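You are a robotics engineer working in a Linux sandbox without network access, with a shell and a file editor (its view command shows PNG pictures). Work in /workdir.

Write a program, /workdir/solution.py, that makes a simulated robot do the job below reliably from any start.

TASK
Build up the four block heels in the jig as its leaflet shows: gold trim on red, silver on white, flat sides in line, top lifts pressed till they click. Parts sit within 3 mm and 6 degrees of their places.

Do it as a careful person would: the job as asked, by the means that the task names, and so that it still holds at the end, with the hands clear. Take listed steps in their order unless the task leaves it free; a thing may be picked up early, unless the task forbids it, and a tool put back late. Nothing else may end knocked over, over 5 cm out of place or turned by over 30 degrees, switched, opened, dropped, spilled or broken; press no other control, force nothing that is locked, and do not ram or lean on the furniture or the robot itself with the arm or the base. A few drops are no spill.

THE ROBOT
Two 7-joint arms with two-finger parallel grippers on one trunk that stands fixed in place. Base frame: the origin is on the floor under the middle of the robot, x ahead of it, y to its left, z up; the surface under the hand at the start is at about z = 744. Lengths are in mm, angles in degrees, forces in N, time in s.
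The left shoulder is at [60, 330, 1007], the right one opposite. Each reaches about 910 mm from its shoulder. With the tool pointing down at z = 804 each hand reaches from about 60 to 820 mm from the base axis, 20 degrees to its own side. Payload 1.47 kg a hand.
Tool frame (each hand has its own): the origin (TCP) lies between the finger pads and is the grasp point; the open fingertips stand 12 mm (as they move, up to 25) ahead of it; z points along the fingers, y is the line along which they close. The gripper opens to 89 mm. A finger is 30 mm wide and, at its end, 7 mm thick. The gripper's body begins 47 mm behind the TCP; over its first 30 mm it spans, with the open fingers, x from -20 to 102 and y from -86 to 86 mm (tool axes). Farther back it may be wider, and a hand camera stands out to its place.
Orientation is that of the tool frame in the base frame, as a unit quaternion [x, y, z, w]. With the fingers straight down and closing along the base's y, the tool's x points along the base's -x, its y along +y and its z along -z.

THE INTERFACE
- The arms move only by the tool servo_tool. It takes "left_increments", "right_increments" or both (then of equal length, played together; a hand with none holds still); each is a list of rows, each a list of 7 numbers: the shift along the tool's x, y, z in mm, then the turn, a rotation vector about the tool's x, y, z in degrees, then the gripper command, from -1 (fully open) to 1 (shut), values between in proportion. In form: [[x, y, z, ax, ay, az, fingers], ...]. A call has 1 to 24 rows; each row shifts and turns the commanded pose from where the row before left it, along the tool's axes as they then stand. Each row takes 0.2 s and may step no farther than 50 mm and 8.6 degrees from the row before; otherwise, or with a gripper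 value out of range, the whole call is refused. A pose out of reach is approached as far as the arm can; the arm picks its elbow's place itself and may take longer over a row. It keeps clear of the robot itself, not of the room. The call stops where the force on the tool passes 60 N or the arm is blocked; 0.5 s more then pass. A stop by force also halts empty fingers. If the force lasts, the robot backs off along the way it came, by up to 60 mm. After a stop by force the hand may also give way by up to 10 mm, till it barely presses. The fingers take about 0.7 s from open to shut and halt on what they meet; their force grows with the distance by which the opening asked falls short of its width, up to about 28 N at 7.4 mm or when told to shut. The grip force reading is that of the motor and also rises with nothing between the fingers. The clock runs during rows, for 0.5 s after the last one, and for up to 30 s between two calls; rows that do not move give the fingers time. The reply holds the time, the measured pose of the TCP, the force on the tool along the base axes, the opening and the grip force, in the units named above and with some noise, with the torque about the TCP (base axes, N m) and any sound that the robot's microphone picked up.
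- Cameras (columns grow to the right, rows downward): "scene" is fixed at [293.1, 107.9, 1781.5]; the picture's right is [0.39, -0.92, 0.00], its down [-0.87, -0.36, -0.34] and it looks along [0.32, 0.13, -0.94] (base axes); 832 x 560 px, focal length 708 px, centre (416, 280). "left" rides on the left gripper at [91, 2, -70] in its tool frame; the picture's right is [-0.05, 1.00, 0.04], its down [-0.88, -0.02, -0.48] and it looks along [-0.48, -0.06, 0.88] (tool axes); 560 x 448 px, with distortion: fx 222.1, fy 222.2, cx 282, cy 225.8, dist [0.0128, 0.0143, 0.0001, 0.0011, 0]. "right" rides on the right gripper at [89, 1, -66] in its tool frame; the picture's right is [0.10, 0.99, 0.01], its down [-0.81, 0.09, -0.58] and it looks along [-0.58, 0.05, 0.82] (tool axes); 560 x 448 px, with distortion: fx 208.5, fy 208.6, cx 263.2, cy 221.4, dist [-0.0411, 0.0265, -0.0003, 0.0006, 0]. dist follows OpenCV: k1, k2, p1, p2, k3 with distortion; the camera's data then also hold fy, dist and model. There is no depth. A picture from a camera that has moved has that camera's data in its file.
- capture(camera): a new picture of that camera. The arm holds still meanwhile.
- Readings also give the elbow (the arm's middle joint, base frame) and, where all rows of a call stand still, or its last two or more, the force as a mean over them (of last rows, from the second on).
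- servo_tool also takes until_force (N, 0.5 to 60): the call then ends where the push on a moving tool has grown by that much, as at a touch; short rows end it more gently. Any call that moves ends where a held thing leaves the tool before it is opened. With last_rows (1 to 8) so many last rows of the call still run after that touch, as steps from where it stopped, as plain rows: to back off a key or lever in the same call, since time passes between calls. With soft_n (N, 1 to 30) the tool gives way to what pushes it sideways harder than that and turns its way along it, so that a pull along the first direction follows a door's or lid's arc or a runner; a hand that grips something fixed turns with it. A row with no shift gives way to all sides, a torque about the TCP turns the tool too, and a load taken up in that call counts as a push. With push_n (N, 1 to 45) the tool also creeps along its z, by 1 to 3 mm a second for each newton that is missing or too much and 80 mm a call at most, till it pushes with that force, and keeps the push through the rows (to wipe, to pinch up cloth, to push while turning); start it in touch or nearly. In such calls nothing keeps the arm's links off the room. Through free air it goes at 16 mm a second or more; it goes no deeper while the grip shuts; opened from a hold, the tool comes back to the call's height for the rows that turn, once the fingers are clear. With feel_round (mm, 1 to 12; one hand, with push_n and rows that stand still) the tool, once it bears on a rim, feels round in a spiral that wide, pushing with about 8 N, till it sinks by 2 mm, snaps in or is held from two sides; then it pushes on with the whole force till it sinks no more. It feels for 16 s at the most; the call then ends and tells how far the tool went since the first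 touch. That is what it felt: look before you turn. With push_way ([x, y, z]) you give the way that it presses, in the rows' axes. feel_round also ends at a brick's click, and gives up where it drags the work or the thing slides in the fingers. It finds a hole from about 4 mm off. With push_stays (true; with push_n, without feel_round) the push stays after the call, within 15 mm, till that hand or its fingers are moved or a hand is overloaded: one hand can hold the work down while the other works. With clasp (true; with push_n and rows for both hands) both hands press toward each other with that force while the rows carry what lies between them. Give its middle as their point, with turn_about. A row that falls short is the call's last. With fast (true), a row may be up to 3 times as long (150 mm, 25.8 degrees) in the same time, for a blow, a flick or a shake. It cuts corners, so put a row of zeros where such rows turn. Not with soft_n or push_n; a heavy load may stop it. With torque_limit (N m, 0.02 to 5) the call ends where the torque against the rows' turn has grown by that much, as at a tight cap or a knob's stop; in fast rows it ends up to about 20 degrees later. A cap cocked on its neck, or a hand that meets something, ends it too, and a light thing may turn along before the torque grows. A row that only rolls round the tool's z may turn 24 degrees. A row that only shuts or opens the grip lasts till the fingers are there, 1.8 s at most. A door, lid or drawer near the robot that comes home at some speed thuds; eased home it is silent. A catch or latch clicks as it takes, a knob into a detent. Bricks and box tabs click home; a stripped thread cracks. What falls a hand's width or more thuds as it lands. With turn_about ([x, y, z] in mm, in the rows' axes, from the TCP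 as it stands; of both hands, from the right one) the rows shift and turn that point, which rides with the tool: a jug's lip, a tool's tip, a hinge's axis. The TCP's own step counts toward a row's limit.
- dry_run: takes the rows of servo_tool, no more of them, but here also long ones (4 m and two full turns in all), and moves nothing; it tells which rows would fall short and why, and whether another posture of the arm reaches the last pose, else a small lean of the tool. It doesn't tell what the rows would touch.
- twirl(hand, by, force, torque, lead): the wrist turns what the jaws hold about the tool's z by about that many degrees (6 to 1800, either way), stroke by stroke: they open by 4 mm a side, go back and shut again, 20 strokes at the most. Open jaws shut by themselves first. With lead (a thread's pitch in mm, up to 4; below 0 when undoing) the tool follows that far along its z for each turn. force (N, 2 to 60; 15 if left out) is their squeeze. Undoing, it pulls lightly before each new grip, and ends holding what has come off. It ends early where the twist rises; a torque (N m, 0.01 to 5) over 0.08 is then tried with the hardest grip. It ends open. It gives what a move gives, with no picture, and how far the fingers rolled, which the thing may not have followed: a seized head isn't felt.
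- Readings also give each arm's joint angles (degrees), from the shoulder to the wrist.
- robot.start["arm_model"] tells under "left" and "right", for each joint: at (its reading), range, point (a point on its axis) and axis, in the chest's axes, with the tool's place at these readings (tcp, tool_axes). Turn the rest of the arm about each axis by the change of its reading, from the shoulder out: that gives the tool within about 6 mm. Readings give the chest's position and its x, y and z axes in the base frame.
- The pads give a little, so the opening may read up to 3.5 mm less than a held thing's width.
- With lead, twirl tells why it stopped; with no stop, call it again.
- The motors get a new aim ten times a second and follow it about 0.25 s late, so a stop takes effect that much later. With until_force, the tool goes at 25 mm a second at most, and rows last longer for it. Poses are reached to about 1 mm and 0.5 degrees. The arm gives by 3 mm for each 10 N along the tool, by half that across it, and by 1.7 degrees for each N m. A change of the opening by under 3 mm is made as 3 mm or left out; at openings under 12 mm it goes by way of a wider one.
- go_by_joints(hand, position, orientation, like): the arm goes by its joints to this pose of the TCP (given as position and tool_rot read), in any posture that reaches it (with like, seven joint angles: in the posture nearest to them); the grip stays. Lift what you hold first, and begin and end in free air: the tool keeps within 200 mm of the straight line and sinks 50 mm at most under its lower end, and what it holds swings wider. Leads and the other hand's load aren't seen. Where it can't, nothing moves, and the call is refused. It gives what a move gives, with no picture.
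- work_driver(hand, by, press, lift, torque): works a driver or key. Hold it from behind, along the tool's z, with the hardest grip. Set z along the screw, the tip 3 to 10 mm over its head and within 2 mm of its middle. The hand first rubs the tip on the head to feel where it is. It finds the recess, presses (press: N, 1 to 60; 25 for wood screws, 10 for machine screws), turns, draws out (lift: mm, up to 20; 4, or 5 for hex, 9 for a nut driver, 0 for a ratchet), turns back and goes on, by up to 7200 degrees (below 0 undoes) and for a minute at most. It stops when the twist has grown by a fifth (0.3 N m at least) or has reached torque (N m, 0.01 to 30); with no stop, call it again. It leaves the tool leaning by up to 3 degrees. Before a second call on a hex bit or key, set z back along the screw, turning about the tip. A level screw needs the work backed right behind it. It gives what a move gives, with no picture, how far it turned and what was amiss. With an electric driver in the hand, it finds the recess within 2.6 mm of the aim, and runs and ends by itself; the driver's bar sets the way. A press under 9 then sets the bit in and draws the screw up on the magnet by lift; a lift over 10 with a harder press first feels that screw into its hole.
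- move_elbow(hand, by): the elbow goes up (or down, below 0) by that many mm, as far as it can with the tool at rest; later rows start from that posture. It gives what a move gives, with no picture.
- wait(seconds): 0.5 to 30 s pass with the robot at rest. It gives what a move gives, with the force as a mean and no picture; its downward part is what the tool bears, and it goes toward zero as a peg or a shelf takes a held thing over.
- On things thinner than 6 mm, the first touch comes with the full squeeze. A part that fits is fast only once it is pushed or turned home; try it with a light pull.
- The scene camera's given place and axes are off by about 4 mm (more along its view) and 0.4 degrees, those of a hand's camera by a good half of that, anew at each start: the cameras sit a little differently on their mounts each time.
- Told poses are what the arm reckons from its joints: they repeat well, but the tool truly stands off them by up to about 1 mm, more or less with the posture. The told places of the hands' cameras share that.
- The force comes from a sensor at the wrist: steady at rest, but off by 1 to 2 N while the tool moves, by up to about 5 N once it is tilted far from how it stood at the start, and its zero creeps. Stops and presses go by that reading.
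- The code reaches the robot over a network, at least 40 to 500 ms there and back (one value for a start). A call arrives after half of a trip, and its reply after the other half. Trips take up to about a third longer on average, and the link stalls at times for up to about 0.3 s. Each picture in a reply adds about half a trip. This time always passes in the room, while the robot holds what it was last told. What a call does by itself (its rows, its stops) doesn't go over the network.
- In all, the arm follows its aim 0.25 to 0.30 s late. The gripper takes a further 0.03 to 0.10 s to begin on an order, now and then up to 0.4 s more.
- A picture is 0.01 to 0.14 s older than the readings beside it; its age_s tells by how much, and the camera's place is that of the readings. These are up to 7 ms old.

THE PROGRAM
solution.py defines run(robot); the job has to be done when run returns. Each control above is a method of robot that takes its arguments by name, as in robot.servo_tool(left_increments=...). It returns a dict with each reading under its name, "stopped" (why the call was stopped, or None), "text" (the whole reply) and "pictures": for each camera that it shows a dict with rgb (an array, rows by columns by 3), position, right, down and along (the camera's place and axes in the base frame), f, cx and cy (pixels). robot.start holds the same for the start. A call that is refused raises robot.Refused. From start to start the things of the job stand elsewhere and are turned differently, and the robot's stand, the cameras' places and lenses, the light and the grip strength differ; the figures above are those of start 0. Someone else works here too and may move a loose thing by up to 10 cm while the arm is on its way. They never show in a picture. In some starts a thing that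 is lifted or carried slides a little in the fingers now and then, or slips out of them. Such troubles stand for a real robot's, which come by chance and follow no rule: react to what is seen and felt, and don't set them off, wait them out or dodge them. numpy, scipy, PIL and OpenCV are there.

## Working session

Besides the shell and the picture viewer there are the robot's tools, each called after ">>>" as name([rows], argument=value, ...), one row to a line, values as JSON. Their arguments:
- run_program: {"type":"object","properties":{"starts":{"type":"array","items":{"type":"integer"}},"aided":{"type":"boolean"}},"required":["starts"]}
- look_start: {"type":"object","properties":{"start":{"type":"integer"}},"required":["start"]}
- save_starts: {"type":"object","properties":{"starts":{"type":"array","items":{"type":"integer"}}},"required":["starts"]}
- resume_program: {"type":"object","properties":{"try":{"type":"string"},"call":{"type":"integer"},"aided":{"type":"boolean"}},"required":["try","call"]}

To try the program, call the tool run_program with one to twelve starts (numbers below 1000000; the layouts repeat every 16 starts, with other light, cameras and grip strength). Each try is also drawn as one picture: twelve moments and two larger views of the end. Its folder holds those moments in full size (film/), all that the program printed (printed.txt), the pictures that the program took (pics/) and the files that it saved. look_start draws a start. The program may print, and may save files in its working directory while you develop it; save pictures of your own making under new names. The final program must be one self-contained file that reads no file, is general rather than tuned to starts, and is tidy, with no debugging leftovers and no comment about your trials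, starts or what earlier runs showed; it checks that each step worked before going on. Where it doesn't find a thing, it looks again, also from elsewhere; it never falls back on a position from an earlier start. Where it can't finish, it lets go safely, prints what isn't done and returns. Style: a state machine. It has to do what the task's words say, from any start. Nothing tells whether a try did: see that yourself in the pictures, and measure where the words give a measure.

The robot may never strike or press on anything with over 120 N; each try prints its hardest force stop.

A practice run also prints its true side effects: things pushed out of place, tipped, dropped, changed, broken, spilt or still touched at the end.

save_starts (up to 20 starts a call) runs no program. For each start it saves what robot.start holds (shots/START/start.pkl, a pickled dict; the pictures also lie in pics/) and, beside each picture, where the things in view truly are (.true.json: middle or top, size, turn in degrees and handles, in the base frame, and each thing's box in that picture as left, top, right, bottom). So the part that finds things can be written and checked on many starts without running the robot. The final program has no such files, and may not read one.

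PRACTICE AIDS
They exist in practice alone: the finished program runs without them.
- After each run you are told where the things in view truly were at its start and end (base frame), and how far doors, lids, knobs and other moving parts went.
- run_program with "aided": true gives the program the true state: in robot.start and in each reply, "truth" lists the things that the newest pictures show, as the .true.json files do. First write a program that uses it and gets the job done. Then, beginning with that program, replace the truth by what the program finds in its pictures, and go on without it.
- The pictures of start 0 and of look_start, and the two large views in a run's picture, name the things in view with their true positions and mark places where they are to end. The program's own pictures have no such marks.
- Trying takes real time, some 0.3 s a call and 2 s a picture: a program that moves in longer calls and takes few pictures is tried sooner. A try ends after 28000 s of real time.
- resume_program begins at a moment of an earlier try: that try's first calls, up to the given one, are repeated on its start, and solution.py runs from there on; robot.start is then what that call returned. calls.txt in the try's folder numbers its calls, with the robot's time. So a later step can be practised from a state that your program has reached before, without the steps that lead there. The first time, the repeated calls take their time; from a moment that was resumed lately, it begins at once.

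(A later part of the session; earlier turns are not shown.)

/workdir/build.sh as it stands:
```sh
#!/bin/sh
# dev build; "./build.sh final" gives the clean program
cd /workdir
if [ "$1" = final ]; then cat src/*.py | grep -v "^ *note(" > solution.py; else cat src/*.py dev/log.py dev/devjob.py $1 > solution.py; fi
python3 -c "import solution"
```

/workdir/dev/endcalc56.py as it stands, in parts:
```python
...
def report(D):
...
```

View /workdir/v/a.png

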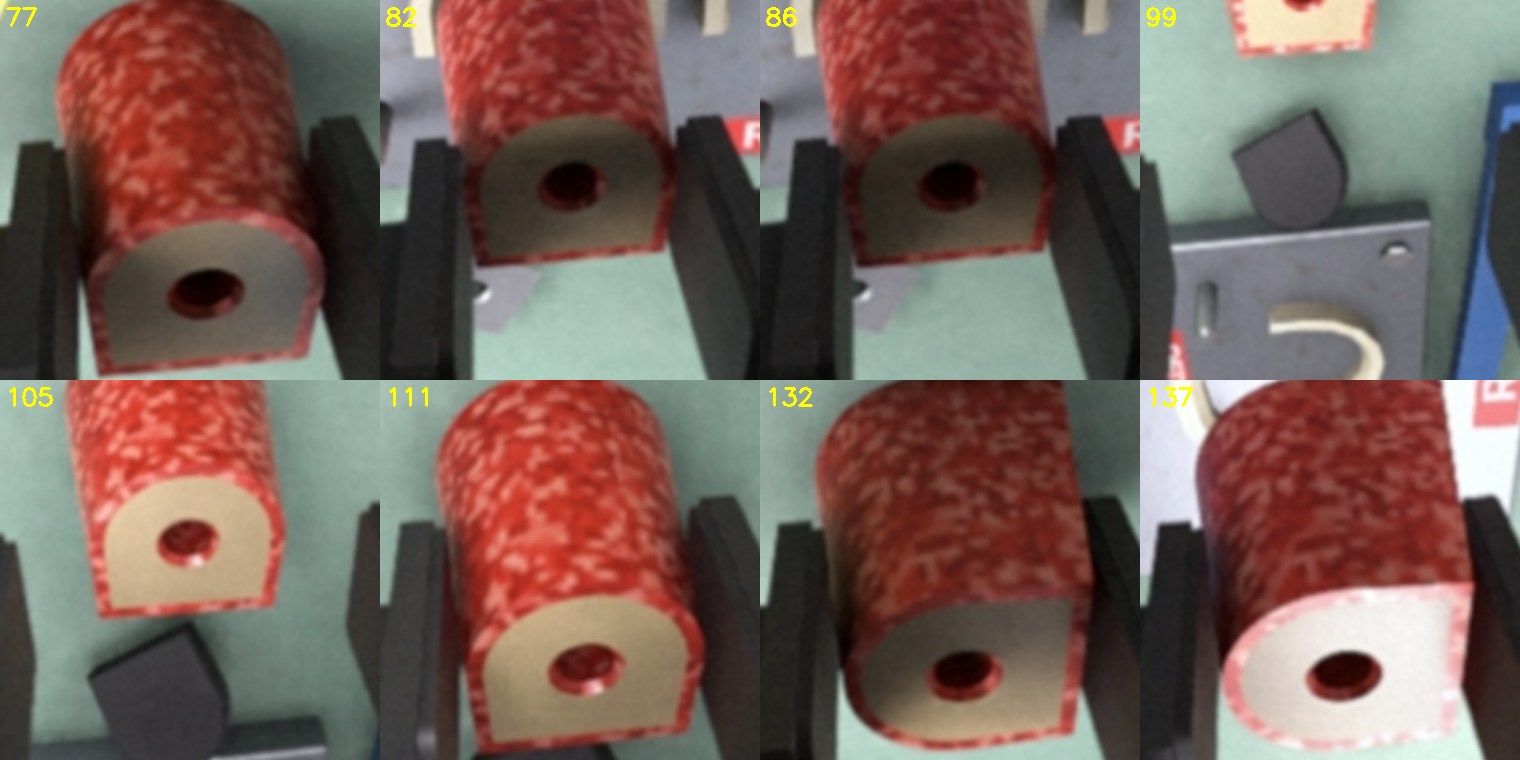

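```bash
cd /workdir && ./build.sh final && awk 'length>100' solution.py; grep -n "note(\|pickle\|open(" solution.py; diff solution.py dev/solution_056.py; cp -r src src_057 && cp solution.py dev/solution_057.py
```

```text
1204,1205c1204
<         keeper, so that it is less red than the heel under its edge.  The clearest quarter
<         of a line does not count, since it may cross some other edge.
---
>         keeper, so that it is less red than the heel under its edge.
1215c1214
<             return np.sort((outside - inside) @ colour)[:, :21].mean(1).max()
---
>             return ((outside - inside) @ colour).mean(1).max()
1218c1217
<         if contrast(pose) < (0.05 if part.kind == "heel" else 0.09):
---
>         if contrast(pose) < 0.1:
```

>>> run_program(starts=[170,171,172,173,174,175,176,177,178,179,180,181])

```text
start 170: the program ran to its end; ended at 1032 s after 583 calls; force stops 0; side effects: none; picture: runs/059_start170/film.png
truly, at the start (base frame, mm): keeper bar middle [670.0, 86.0, 748.0], turned -95.0 degrees; red block heel middle [337.0, -21.0, 763.0], turned 173.0 degrees; steel heel tube middle [735.0, 240.0, 764.0], turned -30.0 degrees; gold trim plate middle [816.0, 345.0, 746.0], turned -74.0 degrees; red block heel middle [445.0, 113.0, 763.0], turned -81.0 degrees; steel heel tube middle [734.0, 209.0, 764.0], turned 76.0 degrees; gold trim plate middle [587.0, 396.0, 746.0], turned -159.0 degrees; white block heel middle [688.0, 329.0, 763.0], turned 98.0 degrees; steel heel tube middle [734.0, 179.0, 764.0], turned 103.0 degrees; silver trim plate middle [629.0, -321.0, 746.0], turned 89.0 degrees; white block heel middle [548.0, 339.0, 763.0], turned -166.0 degrees; steel heel tube middle [734.0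, 148.0, 764.0], turned -130.0 degrees; silver trim plate middle [518.0, -262.0, 746.0], turned -47.0 degrees; top lift middle [672.0, -142.0, 750.0], turned -20.0 degrees; top lift middle [784.0, -206.0, 750.0], turned 98.0 degrees; top lift middle [577.0, -321.0, 750.0], turned 8.0 degrees
truly, at the end (base frame, mm): keeper bar middle [554.0, 94.0, 759.0], turned -88.0 degrees; red block heel middle [584.0, 129.0, 775.0], turned -88.0 degrees; gold trim plate middle [584.0, 129.0, 800.0], turned -88.0 degrees; red block heel middle [582.0, 198.0, 775.0], turned -88.0 degrees; gold trim plate middle [583.0, 198.0, 800.0], turned -88.0 degrees; white block heel middle [588.0, -8.0, 775.0], turned -88.0 degrees; silver trim plate middle [589.0, -7.0, 800.0], turned -88.0 degrees; white block heel middle [586.0, 61.0, 775.0], turned -88.0 degrees; steel heel tube middle [589.0, -8.0, 786.0], turned -128.0 degrees; silver trim plate middle [586.0, 61.0, 800.0], turned -88.0 degrees; top lift middle [583.0, 198.0, 802.0], turned -89.0 degrees; top lift middle [586.0, 61.0, 802.0], turned -90.0 degrees; top lift middle [589.0, -8.0, 802.0], turned -88.0 degrees; top lift middle [584.0, 129.0, 802.0], turned -89.0 degrees
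heel 1: the part is not where it was
All four heels are built up.

start 171: the program ran to its end; ended at 775 s after 520 calls; force stops 0; side effects: none; picture: runs/059_start171/film.png
truly, at the start (base frame, mm): keeper bar middle [653.0, 373.0, 753.0], turned -89.0 degrees; red block heel middle [725.0, 687.0, 768.0], turned -127.0 degrees; steel heel tube middle [736.0, 535.0, 769.0], turned -173.0 degrees; gold trim plate middle [365.0, 669.0, 750.0], turned -150.0 degrees; red block heel middle [346.0, 481.0, 768.0], turned -132.0 degrees; steel heel tube middle [729.0, 504.0, 769.0], turned 2.0 degrees; gold trim plate middle [606.0, 155.0, 750.0], turned -116.0 degrees; white block heel middle [440.0, 399.0, 768.0], turned -96.0 degrees; steel heel tube middle [722.0, 474.0, 769.0], turned -135.0 degrees; silver trim plate middle [760.0, -5.0, 750.0], turned 180.0 degrees; white block heel middle [576.0, 102.0, 768.0], turned 69.0 degrees; steel heel tube middle [715.0, 443.0, 769.0], turned -132.0 degrees; silver trim plate middle [484.0, 608.0, 750.0], turned -95.0 degrees; top lift middle [543.0, 716.0, 755.0], turned -111.0 degrees; top lift middle [675.0, 154.0, 755.0], turned -121.0 degrees; top lift middle [435.0, 197.0, 755.0], turned 4.0 degrees
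truly, at the end (base frame, mm): keeper bar middle [533.0, 361.0, 764.0], turned 95.0 degrees; red block heel middle [556.0, 471.0, 780.0], turned -85.0 degrees; gold trim plate middle [557.0, 470.0, 806.0], turned -86.0 degrees; red block heel middle [561.0, 400.0, 780.0], turned -86.0 degrees; gold trim plate middle [561.0, 399.0, 806.0], turned -86.0 degrees; white block heel middle [569.0, 329.0, 780.0], turned -85.0 degrees; silver trim plate middle [576.0, 258.0, 806.0], turned -86.0 degrees; white block heel middle [575.0, 258.0, 780.0], turned -85.0 degrees; silver trim plate middle [569.0, 329.0, 806.0], turned -85.0 degrees; top lift middle [556.0, 471.0, 809.0], turned -86.0 degrees; top lift middle [576.0, 258.0, 809.0], turned -85.0 degrees; top lift middle [569.0, 329.0, 809.0], turned -86.0 degrees; top lift middle [562.0, 400.0, 809.0], turned -85.0 degrees
All four heels are built up.

start 172: the program ran to its end; ended at 1100 s after 623 calls; force stops 0; side effects: none; picture: runs/059_start172/film.png
truly, at the start (base frame, mm): keeper bar middle [714.0, 74.0, 746.0], turned -86.0 degrees; red block heel middle [714.0, 337.0, 762.0], turned -45.0 degrees; steel heel tube middle [765.0, 209.0, 762.0], turned 93.0 degrees; gold trim plate middle [410.0, 214.0, 744.0], turned -125.0 degrees; red block heel middle [816.0, 298.0, 762.0], turned 92.0 degrees; steel heel tube middle [772.0, 179.0, 762.0], turned 143.0 degrees; gold trim plate middle [506.0, 108.0, 744.0], turned 107.0 degrees; white block heel middle [464.0, 43.0, 762.0], turned 94.0 degrees; steel heel tube middle [779.0, 148.0, 762.0], turned -155.0 degrees; silver trim plate middle [471.0, -130.0, 744.0], turned -130.0 degrees; white block heel middle [602.0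, -201.0, 762.0], turned 33.0 degrees; steel heel tube middle [786.0, 117.0, 762.0], turned 134.0 degrees; silver trim plate middle [379.0, 74.0, 744.0], turned -33.0 degrees; top lift middle [700.0, -192.0, 748.0], turned 171.0 degrees; top lift middle [461.0, 146.0, 748.0], turned 117.0 degrees; top lift middle [540.0, -86.0, 748.0], turned -102.0 degrees
truly, at the end (base frame, mm): keeper bar middle [587.0, 53.0, 758.0], turned -92.0 degrees; red block heel middle [624.0, 159.0, 774.0], turned -93.0 degrees; gold trim plate middle [623.0, 159.0, 800.0], turned -91.0 degrees; red block heel middle [622.0, 88.0, 774.0], turned -92.0 degrees; gold trim plate middle [622.0, 88.0, 800.0], turned -92.0 degrees; white block heel middle [618.0, 17.0, 774.0], turned -93.0 degrees; silver trim plate middle [617.0, -56.0, 800.0], turned -92.0 degrees; white block heel middle [615.0, -55.0, 774.0], turned -92.0 degrees; steel heel tube middle [616.0, -56.0, 786.0], turned 111.0 degrees; silver trim plate middle [619.0, 17.0, 800.0], turned -93.0 degrees; top lift middle [616.0, -55.0, 802.0], turned -91.0 degrees; top lift middle [624.0, 159.0, 802.0], turned -93.0 degrees; top lift middle [622.0, 88.0, 802.0], turned -91.0 degrees; top lift middle [619.0, 17.0, 802.0], turned -94.0 degrees
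heel 1: the part is not where it was
All four heels are built up.

start 173: the program ran to its end; ended at 1069 s after 619 calls; force stops 0; side effects: none; picture: runs/059_start173/film.png
truly, at the start (base frame, mm): keeper bar middle [743.0, 102.0, 747.0], turned -88.0 degrees; red block heel middle [529.0, -27.0, 764.0], turned -157.0 degrees; steel heel tube middle [820.0, 250.0, 764.0], turned 161.0 degrees; gold trim plate middle [674.0, 298.0, 744.0], turned -113.0 degrees; red block heel middle [524.0, -149.0, 764.0], turned 150.0 degrees; steel heel tube middle [824.0, 216.0, 764.0], turned -71.0 degrees; gold trim plate middle [745.0, 392.0, 744.0], turned -5.0 degrees; white block heel middle [536.0, 194.0, 764.0], turned -11.0 degrees; steel heel tube middle [828.0, 182.0, 764.0], turned -19.0 degrees; silver trim plate middle [536.0, -324.0, 744.0], turned 110.0 degrees; white block heel middle [424.0, 261.0, 764.0], turned 22.0 degrees; steel heel tube middle [833.0, 148.0, 764.0], turned -138.0 degrees; silver trim plate middle [610.0, -137.0, 744.0], turned 78.0 degrees; top lift middle [783.0, -241.0, 749.0], turned 17.0 degrees; top lift middle [587.0, -192.0, 749.0], turned 123.0 degrees; top lift middle [487.0, 78.0, 749.0], turned -137.0 degrees
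truly, at the end (base frame, mm): keeper bar middle [595.0, 84.0, 760.0], turned -95.0 degrees; red block heel middle [640.0, 196.0, 777.0], turned -95.0 degrees; gold trim plate middle [635.0, 118.0, 805.0], turned -94.0 degrees; red block heel middle [635.0, 119.0, 777.0], turned -96.0 degrees; gold trim plate middle [640.0, 196.0, 805.0], turned -95.0 degrees; white block heel middle [620.0, -33.0, 777.0], turned -95.0 degrees; silver trim plate middle [621.0, -33.0, 805.0], turned -96.0 degrees; white block heel middle [627.0, 43.0, 777.0], turned -94.0 degrees; steel heel tube middle [621.0, -33.0, 790.0], turned -150.0 degrees; silver trim plate middle [628.0, 43.0, 805.0], turned -96.0 degrees; top lift middle [621.0, -34.0, 808.0], turned -93.0 degrees; top lift middle [628.0, 43.0, 808.0], turned -94.0 degrees; top lift middle [640.0, 196.0, 808.0], turned -95.0 degrees; top lift middle [636.0, 119.0, 808.0], turned -96.0 degrees
All four heels are built up.

start 174: the program ran to its end; ended at 951 s after 587 calls; force stops 0; side effects: none; picture: runs/059_start174/film.png
truly, at the start (base frame, mm): keeper bar middle [662.0, 236.0, 754.0], turned -97.0 degrees; red block heel middle [473.0, 518.0, 770.0], turned 113.0 degrees; steel heel tube middle [747.0, 325.0, 770.0], turned 104.0 degrees; gold trim plate middle [794.0, 516.0, 752.0], turned 101.0 degrees; red block heel middle [394.0, 359.0, 770.0], turned 32.0 degrees; steel heel tube middle [747.0, 294.0, 770.0], turned 22.0 degrees; gold trim plate middle [557.0, -133.0, 752.0], turned 122.0 degrees; white block heel middle [568.0, -58.0, 770.0], turned -25.0 degrees; steel heel tube middle [748.0, 263.0, 770.0], turned -46.0 degrees; silver trim plate middle [639.0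, 479.0, 752.0], turned -109.0 degrees; white block heel middle [345.0, 173.0, 770.0], turned 122.0 degrees; steel heel tube middle [748.0, 232.0, 770.0], turned -11.0 degrees; silver trim plate middle [661.0, -223.0, 752.0], turned -112.0 degrees; top lift middle [754.0, 417.0, 756.0], turned -1.0 degrees; top lift middle [744.0, 102.0, 763.0], turned -119.0 degrees; top lift middle [624.0, -17.0, 756.0], turned -6.0 degrees
truly, at the end (base frame, mm): keeper bar middle [533.0, 179.0, 766.0], turned -92.0 degrees; red block heel middle [570.0, 283.0, 781.0], turned -92.0 degrees; gold trim plate middle [571.0, 282.0, 807.0], turned -93.0 degrees; red block heel middle [566.0, 212.0, 781.0], turned -92.0 degrees; gold trim plate middle [567.0, 212.0, 807.0], turned -92.0 degrees; white block heel middle [562.0, 72.0, 781.0], turned -92.0 degrees; silver trim plate middle [565.0, 142.0, 807.0], turned -91.0 degrees; white block heel middle [565.0, 143.0, 781.0], turned -91.0 degrees; silver trim plate middle [563.0, 72.0, 807.0], turned -92.0 degrees; top lift middle [570.0, 283.0, 810.0], turned -93.0 degrees; top lift middle [567.0, 212.0, 810.0], turned -92.0 degrees; top lift middle [566.0, 143.0, 810.0], turned -92.0 degrees; top lift middle [563.0, 72.0, 810.0], turned -90.0 degrees; spare glue bottle middle [365.0, 629.0, 834.0], turned -124.0 degrees; clamp nut middle [447.0, 662.0, 757.0], turned -99.0 degrees
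heel 3: the part did not come along
All four heels are built up.

start 175: the program ran to its end; ended at 1190 s after 695 calls; force stops 0; side effects: none; picture: runs/059_start175/film.png
truly, at the start (base frame, mm): keeper bar middle [785.0, -78.0, 747.0], turned -82.0 degrees; red block heel middle [602.0, 244.0, 762.0], turned -66.0 degrees; steel heel tube middle [791.0, 260.0, 763.0], turned 145.0 degrees; gold trim plate middle [780.0, 391.0, 744.0], turned 169.0 degrees; red block heel middle [568.0, -82.0, 762.0], turned 141.0 degrees; steel heel tube middle [775.0, 233.0, 763.0], turned -119.0 degrees; gold trim plate middle [572.0, 114.0, 744.0], turned 129.0 degrees; white block heel middle [664.0, -289.0, 762.0], turned 12.0 degrees; steel heel tube middle [759.0, 207.0, 763.0], turned -121.0 degrees; silver trim plate middle [404.0, -219.0, 744.0], turned -43.0 degrees; white block heel middle [432.0, 104.0, 762.0], turned -131.0 degrees; steel heel tube middle [742.0, 180.0, 763.0], turned 15.0 degrees; silver trim plate middle [644.0, -402.0, 744.0], turned 152.0 degrees; top lift middle [693.0, -231.0, 749.0], turned -21.0 degrees; top lift middle [481.0, -182.0, 749.0], turned -88.0 degrees; top lift middle [765.0, -292.0, 749.0], turned -66.0 degrees
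truly, at the end (base frame, mm): keeper bar middle [642.0, -1.0, 759.0], turned -87.0 degrees; red block heel middle [671.0, 105.0, 774.0], turned -88.0 degrees; gold trim plate middle [671.0, 105.0, 800.0], turned -89.0 degrees; red block heel middle [673.0, 35.0, 774.0], turned -87.0 degrees; gold trim plate middle [674.0, 35.0, 800.0], turned -87.0 degrees; white block heel middle [679.0, -106.0, 774.0], turned -87.0 degrees; steel heel tube middle [677.0, -36.0, 786.0], turned -127.0 degrees; silver trim plate middle [677.0, -35.0, 800.0], turned -88.0 degrees; white block heel middle [676.0, -35.0, 774.0], turned -87.0 degrees; steel heel tube middle [680.0, -106.0, 786.0], turned -4.0 degrees; silver trim plate middle [680.0, -106.0, 800.0], turned -88.0 degrees; top lift middle [677.0, -35.0, 802.0], turned -88.0 degrees; top lift middle [671.0, 105.0, 802.0], turned -88.0 degrees; top lift middle [680.0, -106.0, 802.0], turned -88.0 degrees; top lift middle [673.0, 35.0, 802.0], turned -88.0 degrees
heel 2: the part is not where it was
All four heels are built up.

start 176: the program ran to its end; ended at 855 s after 555 calls; force stops 0; side effects: none; picture: runs/059_start176/film.png
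truly, at the start (base frame, mm): keeper bar middle [670.0, 244.0, 751.0], turned 92.0 degrees; red block heel middle [482.0, 646.0, 766.0], turned -3.0 degrees; steel heel tube middle [717.0, 430.0, 766.0], turned 80.0 degrees; gold trim plate middle [592.0, 78.0, 748.0], turned -15.0 degrees; red block heel middle [411.0, 283.0, 766.0], turned -102.0 degrees; steel heel tube middle [720.0, 399.0, 766.0], turned 63.0 degrees; gold trim plate middle [621.0, 546.0, 748.0], turned -161.0 degrees; white block heel middle [747.0, -124.0, 766.0], turned 95.0 degrees; steel heel tube middle [723.0, 368.0, 766.0], turned 82.0 degrees; silver trim plate middle [715.0, 563.0, 748.0], turned -31.0 degrees; white block heel middle [761.0, -49.0, 766.0], turned 6.0 degrees; steel heel tube middle [725.0, 337.0, 766.0], turned -107.0 degrees; silver trim plate middle [660.0, 7.0, 748.0], turned -119.0 degrees; top lift middle [766.0, 250.0, 760.0], turned -93.0 degrees; top lift middle [507.0, 242.0, 753.0], turned 9.0 degrees; top lift middle [394.0, 94.0, 753.0], turned -5.0 degrees
truly, at the end (base frame, mm): keeper bar middle [566.0, 264.0, 762.0], turned 92.0 degrees; red block heel middle [594.0, 371.0, 778.0], turned -89.0 degrees; gold trim plate middle [598.0, 300.0, 804.0], turned -89.0 degrees; red block heel middle [597.0, 300.0, 778.0], turned -88.0 degrees; gold trim plate middle [595.0, 371.0, 804.0], turned -89.0 degrees; white block heel middle [603.0, 160.0, 778.0], turned -88.0 degrees; silver trim plate middle [600.0, 231.0, 804.0], turned -88.0 degrees; white block heel middle [600.0, 231.0, 778.0], turned -88.0 degrees; silver trim plate middle [603.0, 161.0, 804.0], turned -88.0 degrees; top lift middle [594.0, 371.0, 806.0], turned -88.0 degrees; top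 lift middle [598.0, 300.0, 806.0], turned -88.0 degrees; top lift middle [600.0, 231.0, 806.0], turned -87.0 degrees; top lift middle [603.0, 160.0, 806.0], turned -86.0 degrees; glue bottle middle [289.0, 540.0, 830.0], turned 130.0 degrees; clamp nut middle [449.0, 708.0, 753.0], turned -108.0 degrees
All four heels are built up.

start 177: the program ran to its end; ended at 1062 s after 589 calls; force stops 0; side effects: none; picture: runs/059_start177/film.png
truly, at the start (base frame, mm): keeper bar middle [661.0, 298.0, 753.0], turned -91.0 degrees; red block heel middle [545.0, -122.0, 770.0], turned -97.0 degrees; steel heel tube middle [726.0, 441.0, 770.0], turned 177.0 degrees; gold trim plate middle [443.0, 229.0, 751.0], turned 165.0 degrees; red block heel middle [589.0, 554.0, 770.0], turned -60.0 degrees; steel heel tube middle [726.0, 408.0, 770.0], turned -51.0 degrees; gold trim plate middle [486.0, 63.0, 751.0], turned -88.0 degrees; white block heel middle [435.0, -20.0, 770.0], turned -154.0 degrees; steel heel tube middle [726.0, 374.0, 770.0], turned 131.0 degrees; silver trim plate middle [718.0, -17.0, 751.0], turned 23.0 degrees; white block heel middle [425.0, 512.0, 770.0], turned -16.0 degrees; steel heel tube middle [726.0, 340.0, 770.0], turned 115.0 degrees; silver trim plate middle [465.0, 367.0, 751.0], turned -27.0 degrees; top lift middle [738.0, 529.0, 755.0], turned 146.0 degrees; top lift middle [585.0, 443.0, 755.0], turned -149.0 degrees; top lift middle [616.0, 15.0, 755.0], turned 103.0 degrees
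truly, at the end (base frame, mm): keeper bar middle [551.0, 230.0, 766.0], turned -88.0 degrees; red block heel middle [586.0, 269.0, 783.0], turned -88.0 degrees; gold trim plate middle [582.0, 346.0, 810.0], turned -88.0 degrees; red block heel middle [582.0, 345.0, 783.0], turned -88.0 degrees; gold trim plate middle [586.0, 269.0, 810.0], turned -88.0 degrees; white block heel middle [589.0, 117.0, 783.0], turned -89.0 degrees; silver trim plate middle [589.0, 117.0, 810.0], turned -88.0 degrees; white block heel middle [587.0, 194.0, 783.0], turned -88.0 degrees; steel heel tube middle [590.0, 117.0, 796.0], turned 50.0 degrees; silver trim plate middle [588.0, 194.0, 810.0], turned -88.0 degrees; top lift middle [583.0, 345.0, 813.0], turned -89.0 degrees; top lift middle [586.0, 269.0, 813.0], turned -91.0 degrees; top lift middle [588.0, 194.0, 813.0], turned -88.0 degrees; top lift middle [590.0, 117.0, 813.0], turned -88.0 degrees; clamp nut middle [454.0, 621.0, 755.0], turned -68.0 degrees
All four heels are built up.

start 178: the program ran to its end; ended at 1106 s after 699 calls; force stops 0; side effects: none; picture: runs/059_start178/film.png
truly, at the start (base frame, mm): keeper bar middle [718.0, 169.0, 738.0], turned -72.0 degrees; red block heel middle [492.0, 416.0, 755.0], turned -85.0 degrees; steel heel tube middle [751.0, 334.0, 755.0], turned 37.0 degrees; gold trim plate middle [618.0, -236.0, 735.0], turned -41.0 degrees; red block heel middle [658.0, 385.0, 755.0], turned 4.0 degrees; steel heel tube middle [756.0, 301.0, 755.0], turned 18.0 degrees; gold trim plate middle [721.0, -92.0, 735.0], turned -162.0 degrees; white block heel middle [804.0, -247.0, 755.0], turned 10.0 degrees; steel heel tube middle [761.0, 267.0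, 755.0], turned -114.0 degrees; silver trim plate middle [815.0, 405.0, 735.0], turned 112.0 degrees; white block heel middle [502.0, -181.0, 755.0], turned -176.0 degrees; steel heel tube middle [766.0, 233.0, 755.0], turned -122.0 degrees; silver trim plate middle [433.0, 144.0, 735.0], turned 110.0 degrees; top lift middle [535.0, 130.0, 740.0], turned 0.0 degrees; top lift middle [816.0, 109.0, 748.0], turned -103.0 degrees; top lift middle [454.0, 33.0, 740.0], turned -115.0 degrees
truly, at the end (base frame, mm): keeper bar middle [590.0, 121.0, 751.0], turned -82.0 degrees; red block heel middle [610.0, 240.0, 768.0], turned -84.0 degrees; gold trim plate middle [621.0, 164.0, 796.0], turned -82.0 degrees; red block heel middle [621.0, 164.0, 768.0], turned -82.0 degrees; gold trim plate middle [611.0, 240.0, 796.0], turned -82.0 degrees; white block heel middle [642.0, 12.0, 768.0], turned -83.0 degrees; silver trim plate middle [632.0, 88.0, 796.0], turned -83.0 degrees; white block heel middle [632.0, 88.0, 768.0], turned -82.0 degrees; steel heel tube middle [642.0, 13.0, 781.0], turned -157.0 degrees; silver trim plate middle [643.0, 12.0, 796.0], turned -82.0 degrees; top lift middle [611.0, 240.0, 799.0], turned -84.0 degrees; top lift middle [621.0, 164.0, 799.0], turned -82.0 degrees; top lift middle [632.0, 88.0, 799.0], turned -83.0 degrees; top lift middle [642.0, 12.0, 799.0], turned -80.0 degrees; clamp nut middle [404.0, 599.0, 741.0], turned -107.0 degrees
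All four heels are built up.

start 179: the program ran to its end; ended at 1256 s after 698 calls; force stops 0; side effects: none; picture: runs/059_start179/film.png
truly, at the start (base frame, mm): keeper bar middle [702.0, 8.0, 750.0], turned -76.0 degrees; red block heel middle [550.0, -211.0, 767.0], turned -24.0 degrees; steel heel tube middle [677.0, 330.0, 767.0], turned 57.0 degrees; gold trim plate middle [689.0, 405.0, 748.0], turned -68.0 degrees; red block heel middle [597.0, 424.0, 767.0], turned 107.0 degrees; steel heel tube middle [683.0, 297.0, 767.0], turned -44.0 degrees; gold trim plate middle [436.0, 420.0, 748.0], turned -145.0 degrees; white block heel middle [513.0, 288.0, 767.0], turned 127.0 degrees; steel heel tube middle [689.0, 265.0, 767.0], turned 118.0 degrees; silver trim plate middle [438.0, -131.0, 748.0], turned -82.0 degrees; white block heel middle [591.0, -328.0, 767.0], turned -13.0 degrees; steel heel tube middle [695.0, 232.0, 767.0], turned 3.0 degrees; silver trim plate middle [645.0, -159.0, 748.0], turned 54.0 degrees; top lift middle [452.0, -5.0, 752.0], turned 70.0 degrees; top lift middle [681.0, -311.0, 752.0], turned 138.0 degrees; top lift middle [509.0, 179.0, 752.0], turned 118.0 degrees
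truly, at the end (base frame, mm): keeper bar middle [567.0, 79.0, 763.0], turned -86.0 degrees; red block heel middle [600.0, 118.0, 779.0], turned -86.0 degrees; gold trim plate middle [600.0, 117.0, 807.0], turned -85.0 degrees; red block heel middle [595.0, 193.0, 779.0], turned -87.0 degrees; gold trim plate middle [596.0, 193.0, 807.0], turned -87.0 degrees; white block heel middle [604.0, 44.0, 779.0], turned -88.0 degrees; steel heel tube middle [605.0, 45.0, 792.0], turned 157.0 degrees; silver trim plate middle [605.0, 45.0, 807.0], turned -87.0 degrees; white block heel middle [609.0, -30.0, 779.0], turned -87.0 degrees; steel heel tube middle [610.0, -30.0, 792.0], turned -44.0 degrees; silver trim plate middle [609.0, -31.0, 807.0], turned -86.0 degrees; top lift middle [600.0, 118.0, 809.0], turned -87.0 degrees; top lift middle [610.0, -30.0, 809.0], turned -86.0 degrees; top lift middle [596.0, 193.0, 809.0], turned -86.0 degrees; top lift middle [605.0, 44.0, 809.0], turned -87.0 degrees; spare glue bottle middle [297.0, 554.0, 829.0], turned 93.0 degrees
heel 1: the part is not where it was
All four heels are built up.

start 180: the program ran to its end; ended at 1180 s after 686 calls; force stops 0; side effects: none; picture: runs/059_start180/film.png
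truly, at the start (base frame, mm): keeper bar middle [655.0, -2.0, 745.0], turned -90.0 degrees; red block heel middle [433.0, 77.0, 762.0], turned -90.0 degrees; steel heel tube middle [745.0, 198.0, 763.0], turned -7.0 degrees; gold trim plate middle [700.0, 263.0, 742.0], turned -35.0 degrees; red block heel middle [478.0, 386.0, 762.0], turned 28.0 degrees; steel heel tube middle [735.0, 165.0, 763.0], turned -167.0 degrees; gold trim plate middle [443.0, -186.0, 742.0], turned -78.0 degrees; white block heel middle [405.0, -286.0, 762.0], turned 4.0 degrees; steel heel tube middle [724.0, 132.0, 763.0], turned -91.0 degrees; silver trim plate middle [583.0, -313.0, 742.0], turned -13.0 degrees; white block heel middle [512.0, -314.0, 762.0], turned 37.0 degrees; steel heel tube middle [713.0, 100.0, 763.0], turned 62.0 degrees; silver trim plate middle [761.0, 267.0, 742.0], turned 61.0 degrees; top lift middle [500.0, -27.0, 747.0], turned 176.0 degrees; top lift middle [518.0, 258.0, 747.0], turned -15.0 degrees; top lift middle [628.0, -233.0, 747.0], turned -143.0 degrees
truly, at the end (base frame, mm): keeper bar middle [552.0, 11.0, 758.0], turned 91.0 degrees; red block heel middle [588.0, 51.0, 775.0], turned -90.0 degrees; gold trim plate middle [587.0, 127.0, 804.0], turned -89.0 degrees; red block heel middle [586.0, 128.0, 775.0], turned -89.0 degrees; steel heel tube middle [588.0, 51.0, 788.0], turned -166.0 degrees; gold trim plate middle [588.0, 50.0, 804.0], turned -89.0 degrees; white block heel middle [588.0, -28.0, 775.0], turned -89.0 degrees; silver trim plate middle [590.0, -104.0, 804.0], turned -89.0 degrees; white block heel middle [589.0, -105.0, 775.0], turned -89.0 degrees; silver trim plate middle [589.0, -29.0, 804.0], turned -88.0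 degrees; top lift middle [588.0, 51.0, 806.0], turned -89.0 degrees; top lift middle [587.0, 128.0, 806.0], turned -91.0 degrees; top lift middle [589.0, -28.0, 806.0], turned -91.0 degrees; top lift middle [590.0, -105.0, 806.0], turned -90.0 degrees
All four heels are built up.

start 181: the program ran to its end; ended at 975 s after 590 calls; force stops 0; side effects: none; picture: runs/059_start181/film.png
truly, at the start (base frame, mm): keeper bar middle [707.0, -72.0, 743.0], turned -98.0 degrees; red block heel middle [514.0, -232.0, 759.0], turned -106.0 degrees; steel heel tube middle [704.0, 249.0, 759.0], turned 160.0 degrees; gold trim plate middle [756.0, -306.0, 741.0], turned -172.0 degrees; red block heel middle [434.0, 73.0, 759.0], turned 72.0 degrees; steel heel tube middle [722.0, 224.0, 759.0], turned -146.0 degrees; gold trim plate middle [768.0, 342.0, 741.0], turned -42.0 degrees; white block heel middle [521.0, 266.0, 759.0], turned -57.0 degrees; steel heel tube middle [739.0, 199.0, 759.0], turned 168.0 degrees; silver trim plate middle [535.0, 360.0, 741.0], turned -121.0 degrees; white block heel middle [423.0, -139.0, 759.0], turned -172.0 degrees; steel heel tube middle [757.0, 174.0, 759.0], turned -108.0 degrees; silver trim plate middle [539.0, -348.0, 741.0], turned 64.0 degrees; top lift middle [668.0, 295.0, 745.0], turned 105.0 degrees; top lift middle [496.0, -57.0, 745.0], turned 26.0 degrees; top lift middle [661.0, -277.0, 745.0], turned 151.0 degrees
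truly, at the end (base frame, mm): keeper bar middle [593.0, 19.0, 755.0], turned -92.0 degrees; red block heel middle [627.0, 52.0, 770.0], turned -92.0 degrees; gold trim plate middle [627.0, 53.0, 796.0], turned -93.0 degrees; red block heel middle [628.0, 121.0, 770.0], turned -92.0 degrees; steel heel tube middle [627.0, 53.0, 782.0], turned -155.0 degrees; gold trim plate middle [629.0, 120.0, 796.0], turned -92.0 degrees; white block heel middle [622.0, -16.0, 770.0], turned -92.0 degrees; steel heel tube middle [623.0, -16.0, 782.0], turned -161.0 degrees; silver trim plate middle [622.0, -16.0, 796.0], turned -92.0 degrees; white block heel middle [621.0, -86.0, 770.0], turned -92.0 degrees; silver trim plate middle [622.0, -87.0, 796.0], turned -94.0 degrees; top lift middle [629.0, 121.0, 798.0], turned -91.0 degrees; top lift middle [627.0, 52.0, 798.0], turned -93.0 degrees; top lift middle [622.0, -86.0, 798.0], turned -90.0 degrees; top lift middle [623.0, -16.0, 798.0], turned -91.0 degrees; spare glue bottle middle [414.0, 532.0, 823.0], turned 94.0 degrees
keeper: the part is not where it was
All four heels are built up.
```

```bash
cd /workdir
cat > dev/endcalc59.py <<'E'
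from endcalc56 import report
report({170:[(554,94,-88),(582,198,-88,583,198,-88,583,198,-89),(584,129,-88,584,129,-88,584,129,-89),(586,61,-88,586,61,-88,586,61,-90),(588,-8,-88,589,-7,-88,589,-8,-88)],
171:[(533,361,-85),(556,471,-85,557,470,-86,556,471,-86),(561,400,-86,561,399,-86,562,400,-85),(569,329,-85,569,329,-85,569,329,-86),(575,258,-85,576,258,-86,576,258,-85)],
172:[(587,53,-92),(624,159,-93,623,159,-91,624,159,-93),(622,88,-92,622,88,-92,622,88,-91),(618,17,-93,619,17,-93,619,17,-94),(615,-55,-92,617,-56,-92,616,-55,-91)],
173:[(595,84,-95),(640,196,-95,640,196,-95,640,196,-95),(635,119,-96,635,118,-94,636,119,-96),(627,43,-94,628,43,-96,628,43,-94),(620,-33,-95,621,-33,-96,621,-34,-93)],
174:[(533,179,-92),(570,283,-92,571,282,-93,570,283,-93),(566,212,-92,567,212,-92,567,212,-92),(565,143,-91,565,142,-91,566,143,-92),(562,72,-92,563,72,-92,563,72,-90)],
175:[(642,-1,-87),(671,105,-88,671,105,-89,671,105,-88),(673,35,-87,674,35,-87,673,35,-88),(676,-35,-87,677,-35,-88,677,-35,-88),(679,-106,-87,680,-106,-88,680,-106,-88)],
176:[(566,264,-88),(594,371,-89,595,371,-89,594,371,-88),(597,300,-88,598,300,-89,598,300,-88),(600,231,-88,600,231,-88,600,231,-87),(603,160,-88,603,161,-88,603,160,-86)],
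177:[(551,230,-88),(582,345,-88,582,346,-88,583,345,-89),(586,269,-88,586,269,-88,586,269,-91),(587,194,-88,588,194,-88,588,194,-88),(589,117,-89,589,117,-88,590,117,-88)],
178:[(590,121,-82),(610,240,-84,611,240,-82,611,240,-84),(621,164,-82,621,164,-82,621,164,-82),(632,88,-82,632,88,-83,632,88,-83),(642,12,-83,643,12,-82,642,12,-80)],
179:[(567,79,-86),(595,193,-87,596,193,-87,596,193,-86),(600,118,-86,600,117,-85,600,118,-87),(604,44,-88,605,45,-87,605,44,-87),(609,-30,-87,609,-31,-86,610,-30,-86)],
180:[(552,11,-89),(586,128,-89,587,127,-89,587,128,-91),(588,51,-90,588,50,-89,588,51,-89),(588,-28,-89,589,-29,-88,589,-28,-91),(589,-105,-89,590,-104,-89,590,-105,-90)],
181:[(593,19,-92),(628,121,-92,629,120,-92,629,121,-91),(627,52,-92,627,53,-93,627,52,-93),(622,-16,-92,622,-16,-92,623,-16,-91),(621,-86,-92,622,-87,-94,622,-86,-90)]})
E
python3 dev/endcalc59.py; python3 -m dev.ends2 059; cmp solution.py dev/solution_057.py && cmp solution.py runs/059_start181/solution.py && echo same
python3 - <<'E'
import ast,re,collections
s=open('solution.py').read(); t=ast.parse(s)
words=collections.Counter(re.findall(r'[A-Za-z_]\w*',s))
names=[n.name for n in ast.walk(t) if isinstance(n,(ast.FunctionDef,ast.ClassDef))]+[x.id for n in t.body if isinstance(n,ast.Assign) for g in n.targets for x in ast.walk(g) if isinstance(x,ast.Name)]+[a.asname or a.name for n in t.body if isinstance(n,(ast.Import,ast.ImportFrom)) for a in n.names]
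print('unused',[n for n in names if words[n]<2])
E
grep -n -i -E "truth|debug|start [0-9]|TODO|imwrite|print\(" solution.py
```

```text
170 3 yaw 1.76 sc 0.981 max mm 1.7 heel dx [-1.3 -1.5 -1.5 -1.7] dy [ 0.2 -0.2  0.3 -0.1] max deg 1.8
171 5 yaw 4.92 sc 1.015 max mm 2.6 heel dx [-1.3 -2.4 -0.5 -0.6] dy [1.2 1.  0.5 0.2] max deg 0.9
172 3 yaw -2.29 sc 1.020 max mm 2.1 heel dx [-1.1 -0.2 -1.4 -1.5] dy [0.5 0.7 0.9 0.1] max deg 1.7
173 4 yaw -5.25 sc 1.101 max mm 1.9 heel dx [-1.9  0.2 -0.9 -0.9] dy [0.3 0.1 0.6 1.2] max deg 2.3
174 4 yaw -1.62 sc 1.005 max mm 2.2 heel dx [ 0.7 -1.2 -0.3 -1.3] dy [-0.3 -1.2  0.  -0.8] max deg 1.6
175 7 yaw 2.60 sc 1.004 max mm 1.7 heel dx [ 0.5 -0.7 -0.8 -1.1] dy [-0.7 -0.5 -0.4 -1.3] max deg 1.6
176 2 yaw 2.34 sc 1.003 max mm 1.1 heel dx [-0.9 -0.8 -0.6 -0.5] dy [ 0.7 -0.3  0.7 -0.3] max deg 1.7
177 2 yaw 1.56 sc 1.081 max mm 2.4 heel dx [-1.7  0.2 -0.8 -0.9] dy [ 0.8  0.3  0.8 -0.6] max deg 2.6
178 4 yaw 7.96 sc 1.100 max mm 1.0 heel dx [-0.1  0.2  0.6 -0. ] dy [-0.2 -0.1 -0.1  0.1] max deg 2.0
179 4 yaw 3.81 sc 1.067 max mm 1.6 heel dx [ 0.1  0.2 -0.8 -0.7] dy [ 0.  -0.6 -0.1  0.3] max deg 1.8
180 2 yaw 0.81 sc 1.107 max mm 1.9 heel dx [-1.  -0.1 -1.2 -1.3] dy [ 0.5  0.8 -0.8 -0.5] max deg 1.8
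181 4 yaw -1.85 sc 0.989 max mm 2.7 heel dx [-1.1  0.1 -2.7 -1.4] dy [-0.6 -0.5  0.5 -0.4] max deg 2.1
same
unused ['__str__']
1867:                print(f"{self.step}: {trouble}")
1871:        print("Not done: " + ", ".join(undone) if undone else "All four heels are built up.")
```

View /workdir/v/ends059.png

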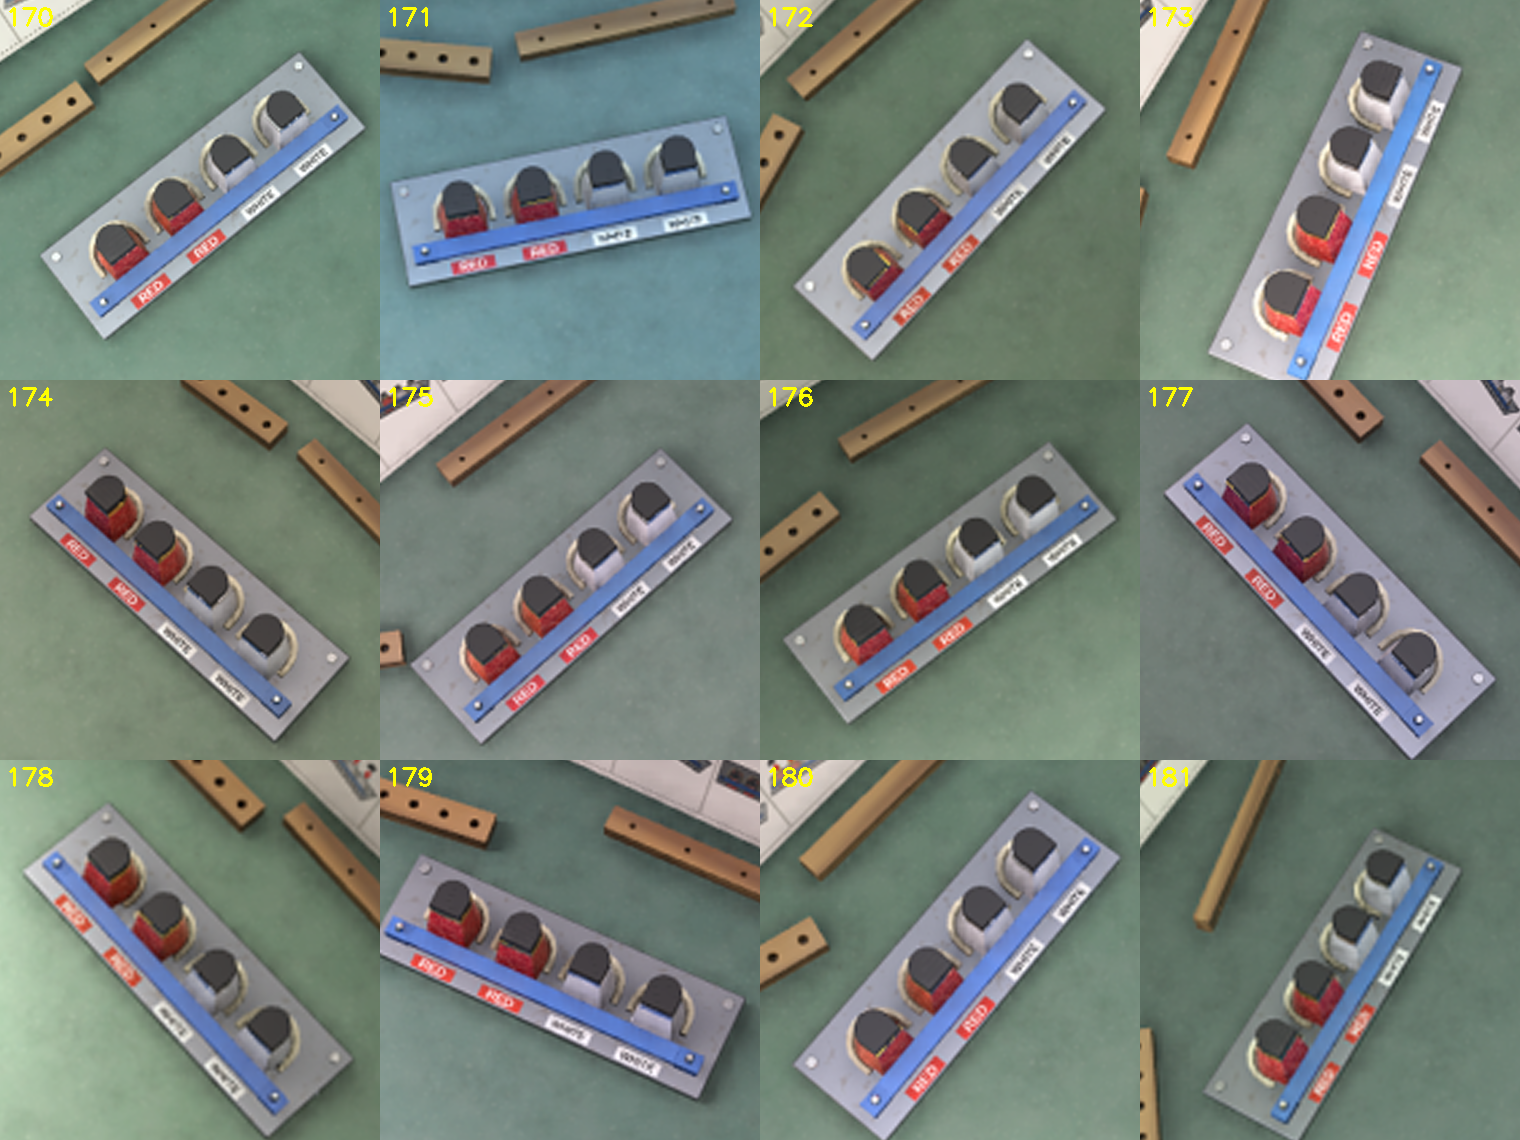

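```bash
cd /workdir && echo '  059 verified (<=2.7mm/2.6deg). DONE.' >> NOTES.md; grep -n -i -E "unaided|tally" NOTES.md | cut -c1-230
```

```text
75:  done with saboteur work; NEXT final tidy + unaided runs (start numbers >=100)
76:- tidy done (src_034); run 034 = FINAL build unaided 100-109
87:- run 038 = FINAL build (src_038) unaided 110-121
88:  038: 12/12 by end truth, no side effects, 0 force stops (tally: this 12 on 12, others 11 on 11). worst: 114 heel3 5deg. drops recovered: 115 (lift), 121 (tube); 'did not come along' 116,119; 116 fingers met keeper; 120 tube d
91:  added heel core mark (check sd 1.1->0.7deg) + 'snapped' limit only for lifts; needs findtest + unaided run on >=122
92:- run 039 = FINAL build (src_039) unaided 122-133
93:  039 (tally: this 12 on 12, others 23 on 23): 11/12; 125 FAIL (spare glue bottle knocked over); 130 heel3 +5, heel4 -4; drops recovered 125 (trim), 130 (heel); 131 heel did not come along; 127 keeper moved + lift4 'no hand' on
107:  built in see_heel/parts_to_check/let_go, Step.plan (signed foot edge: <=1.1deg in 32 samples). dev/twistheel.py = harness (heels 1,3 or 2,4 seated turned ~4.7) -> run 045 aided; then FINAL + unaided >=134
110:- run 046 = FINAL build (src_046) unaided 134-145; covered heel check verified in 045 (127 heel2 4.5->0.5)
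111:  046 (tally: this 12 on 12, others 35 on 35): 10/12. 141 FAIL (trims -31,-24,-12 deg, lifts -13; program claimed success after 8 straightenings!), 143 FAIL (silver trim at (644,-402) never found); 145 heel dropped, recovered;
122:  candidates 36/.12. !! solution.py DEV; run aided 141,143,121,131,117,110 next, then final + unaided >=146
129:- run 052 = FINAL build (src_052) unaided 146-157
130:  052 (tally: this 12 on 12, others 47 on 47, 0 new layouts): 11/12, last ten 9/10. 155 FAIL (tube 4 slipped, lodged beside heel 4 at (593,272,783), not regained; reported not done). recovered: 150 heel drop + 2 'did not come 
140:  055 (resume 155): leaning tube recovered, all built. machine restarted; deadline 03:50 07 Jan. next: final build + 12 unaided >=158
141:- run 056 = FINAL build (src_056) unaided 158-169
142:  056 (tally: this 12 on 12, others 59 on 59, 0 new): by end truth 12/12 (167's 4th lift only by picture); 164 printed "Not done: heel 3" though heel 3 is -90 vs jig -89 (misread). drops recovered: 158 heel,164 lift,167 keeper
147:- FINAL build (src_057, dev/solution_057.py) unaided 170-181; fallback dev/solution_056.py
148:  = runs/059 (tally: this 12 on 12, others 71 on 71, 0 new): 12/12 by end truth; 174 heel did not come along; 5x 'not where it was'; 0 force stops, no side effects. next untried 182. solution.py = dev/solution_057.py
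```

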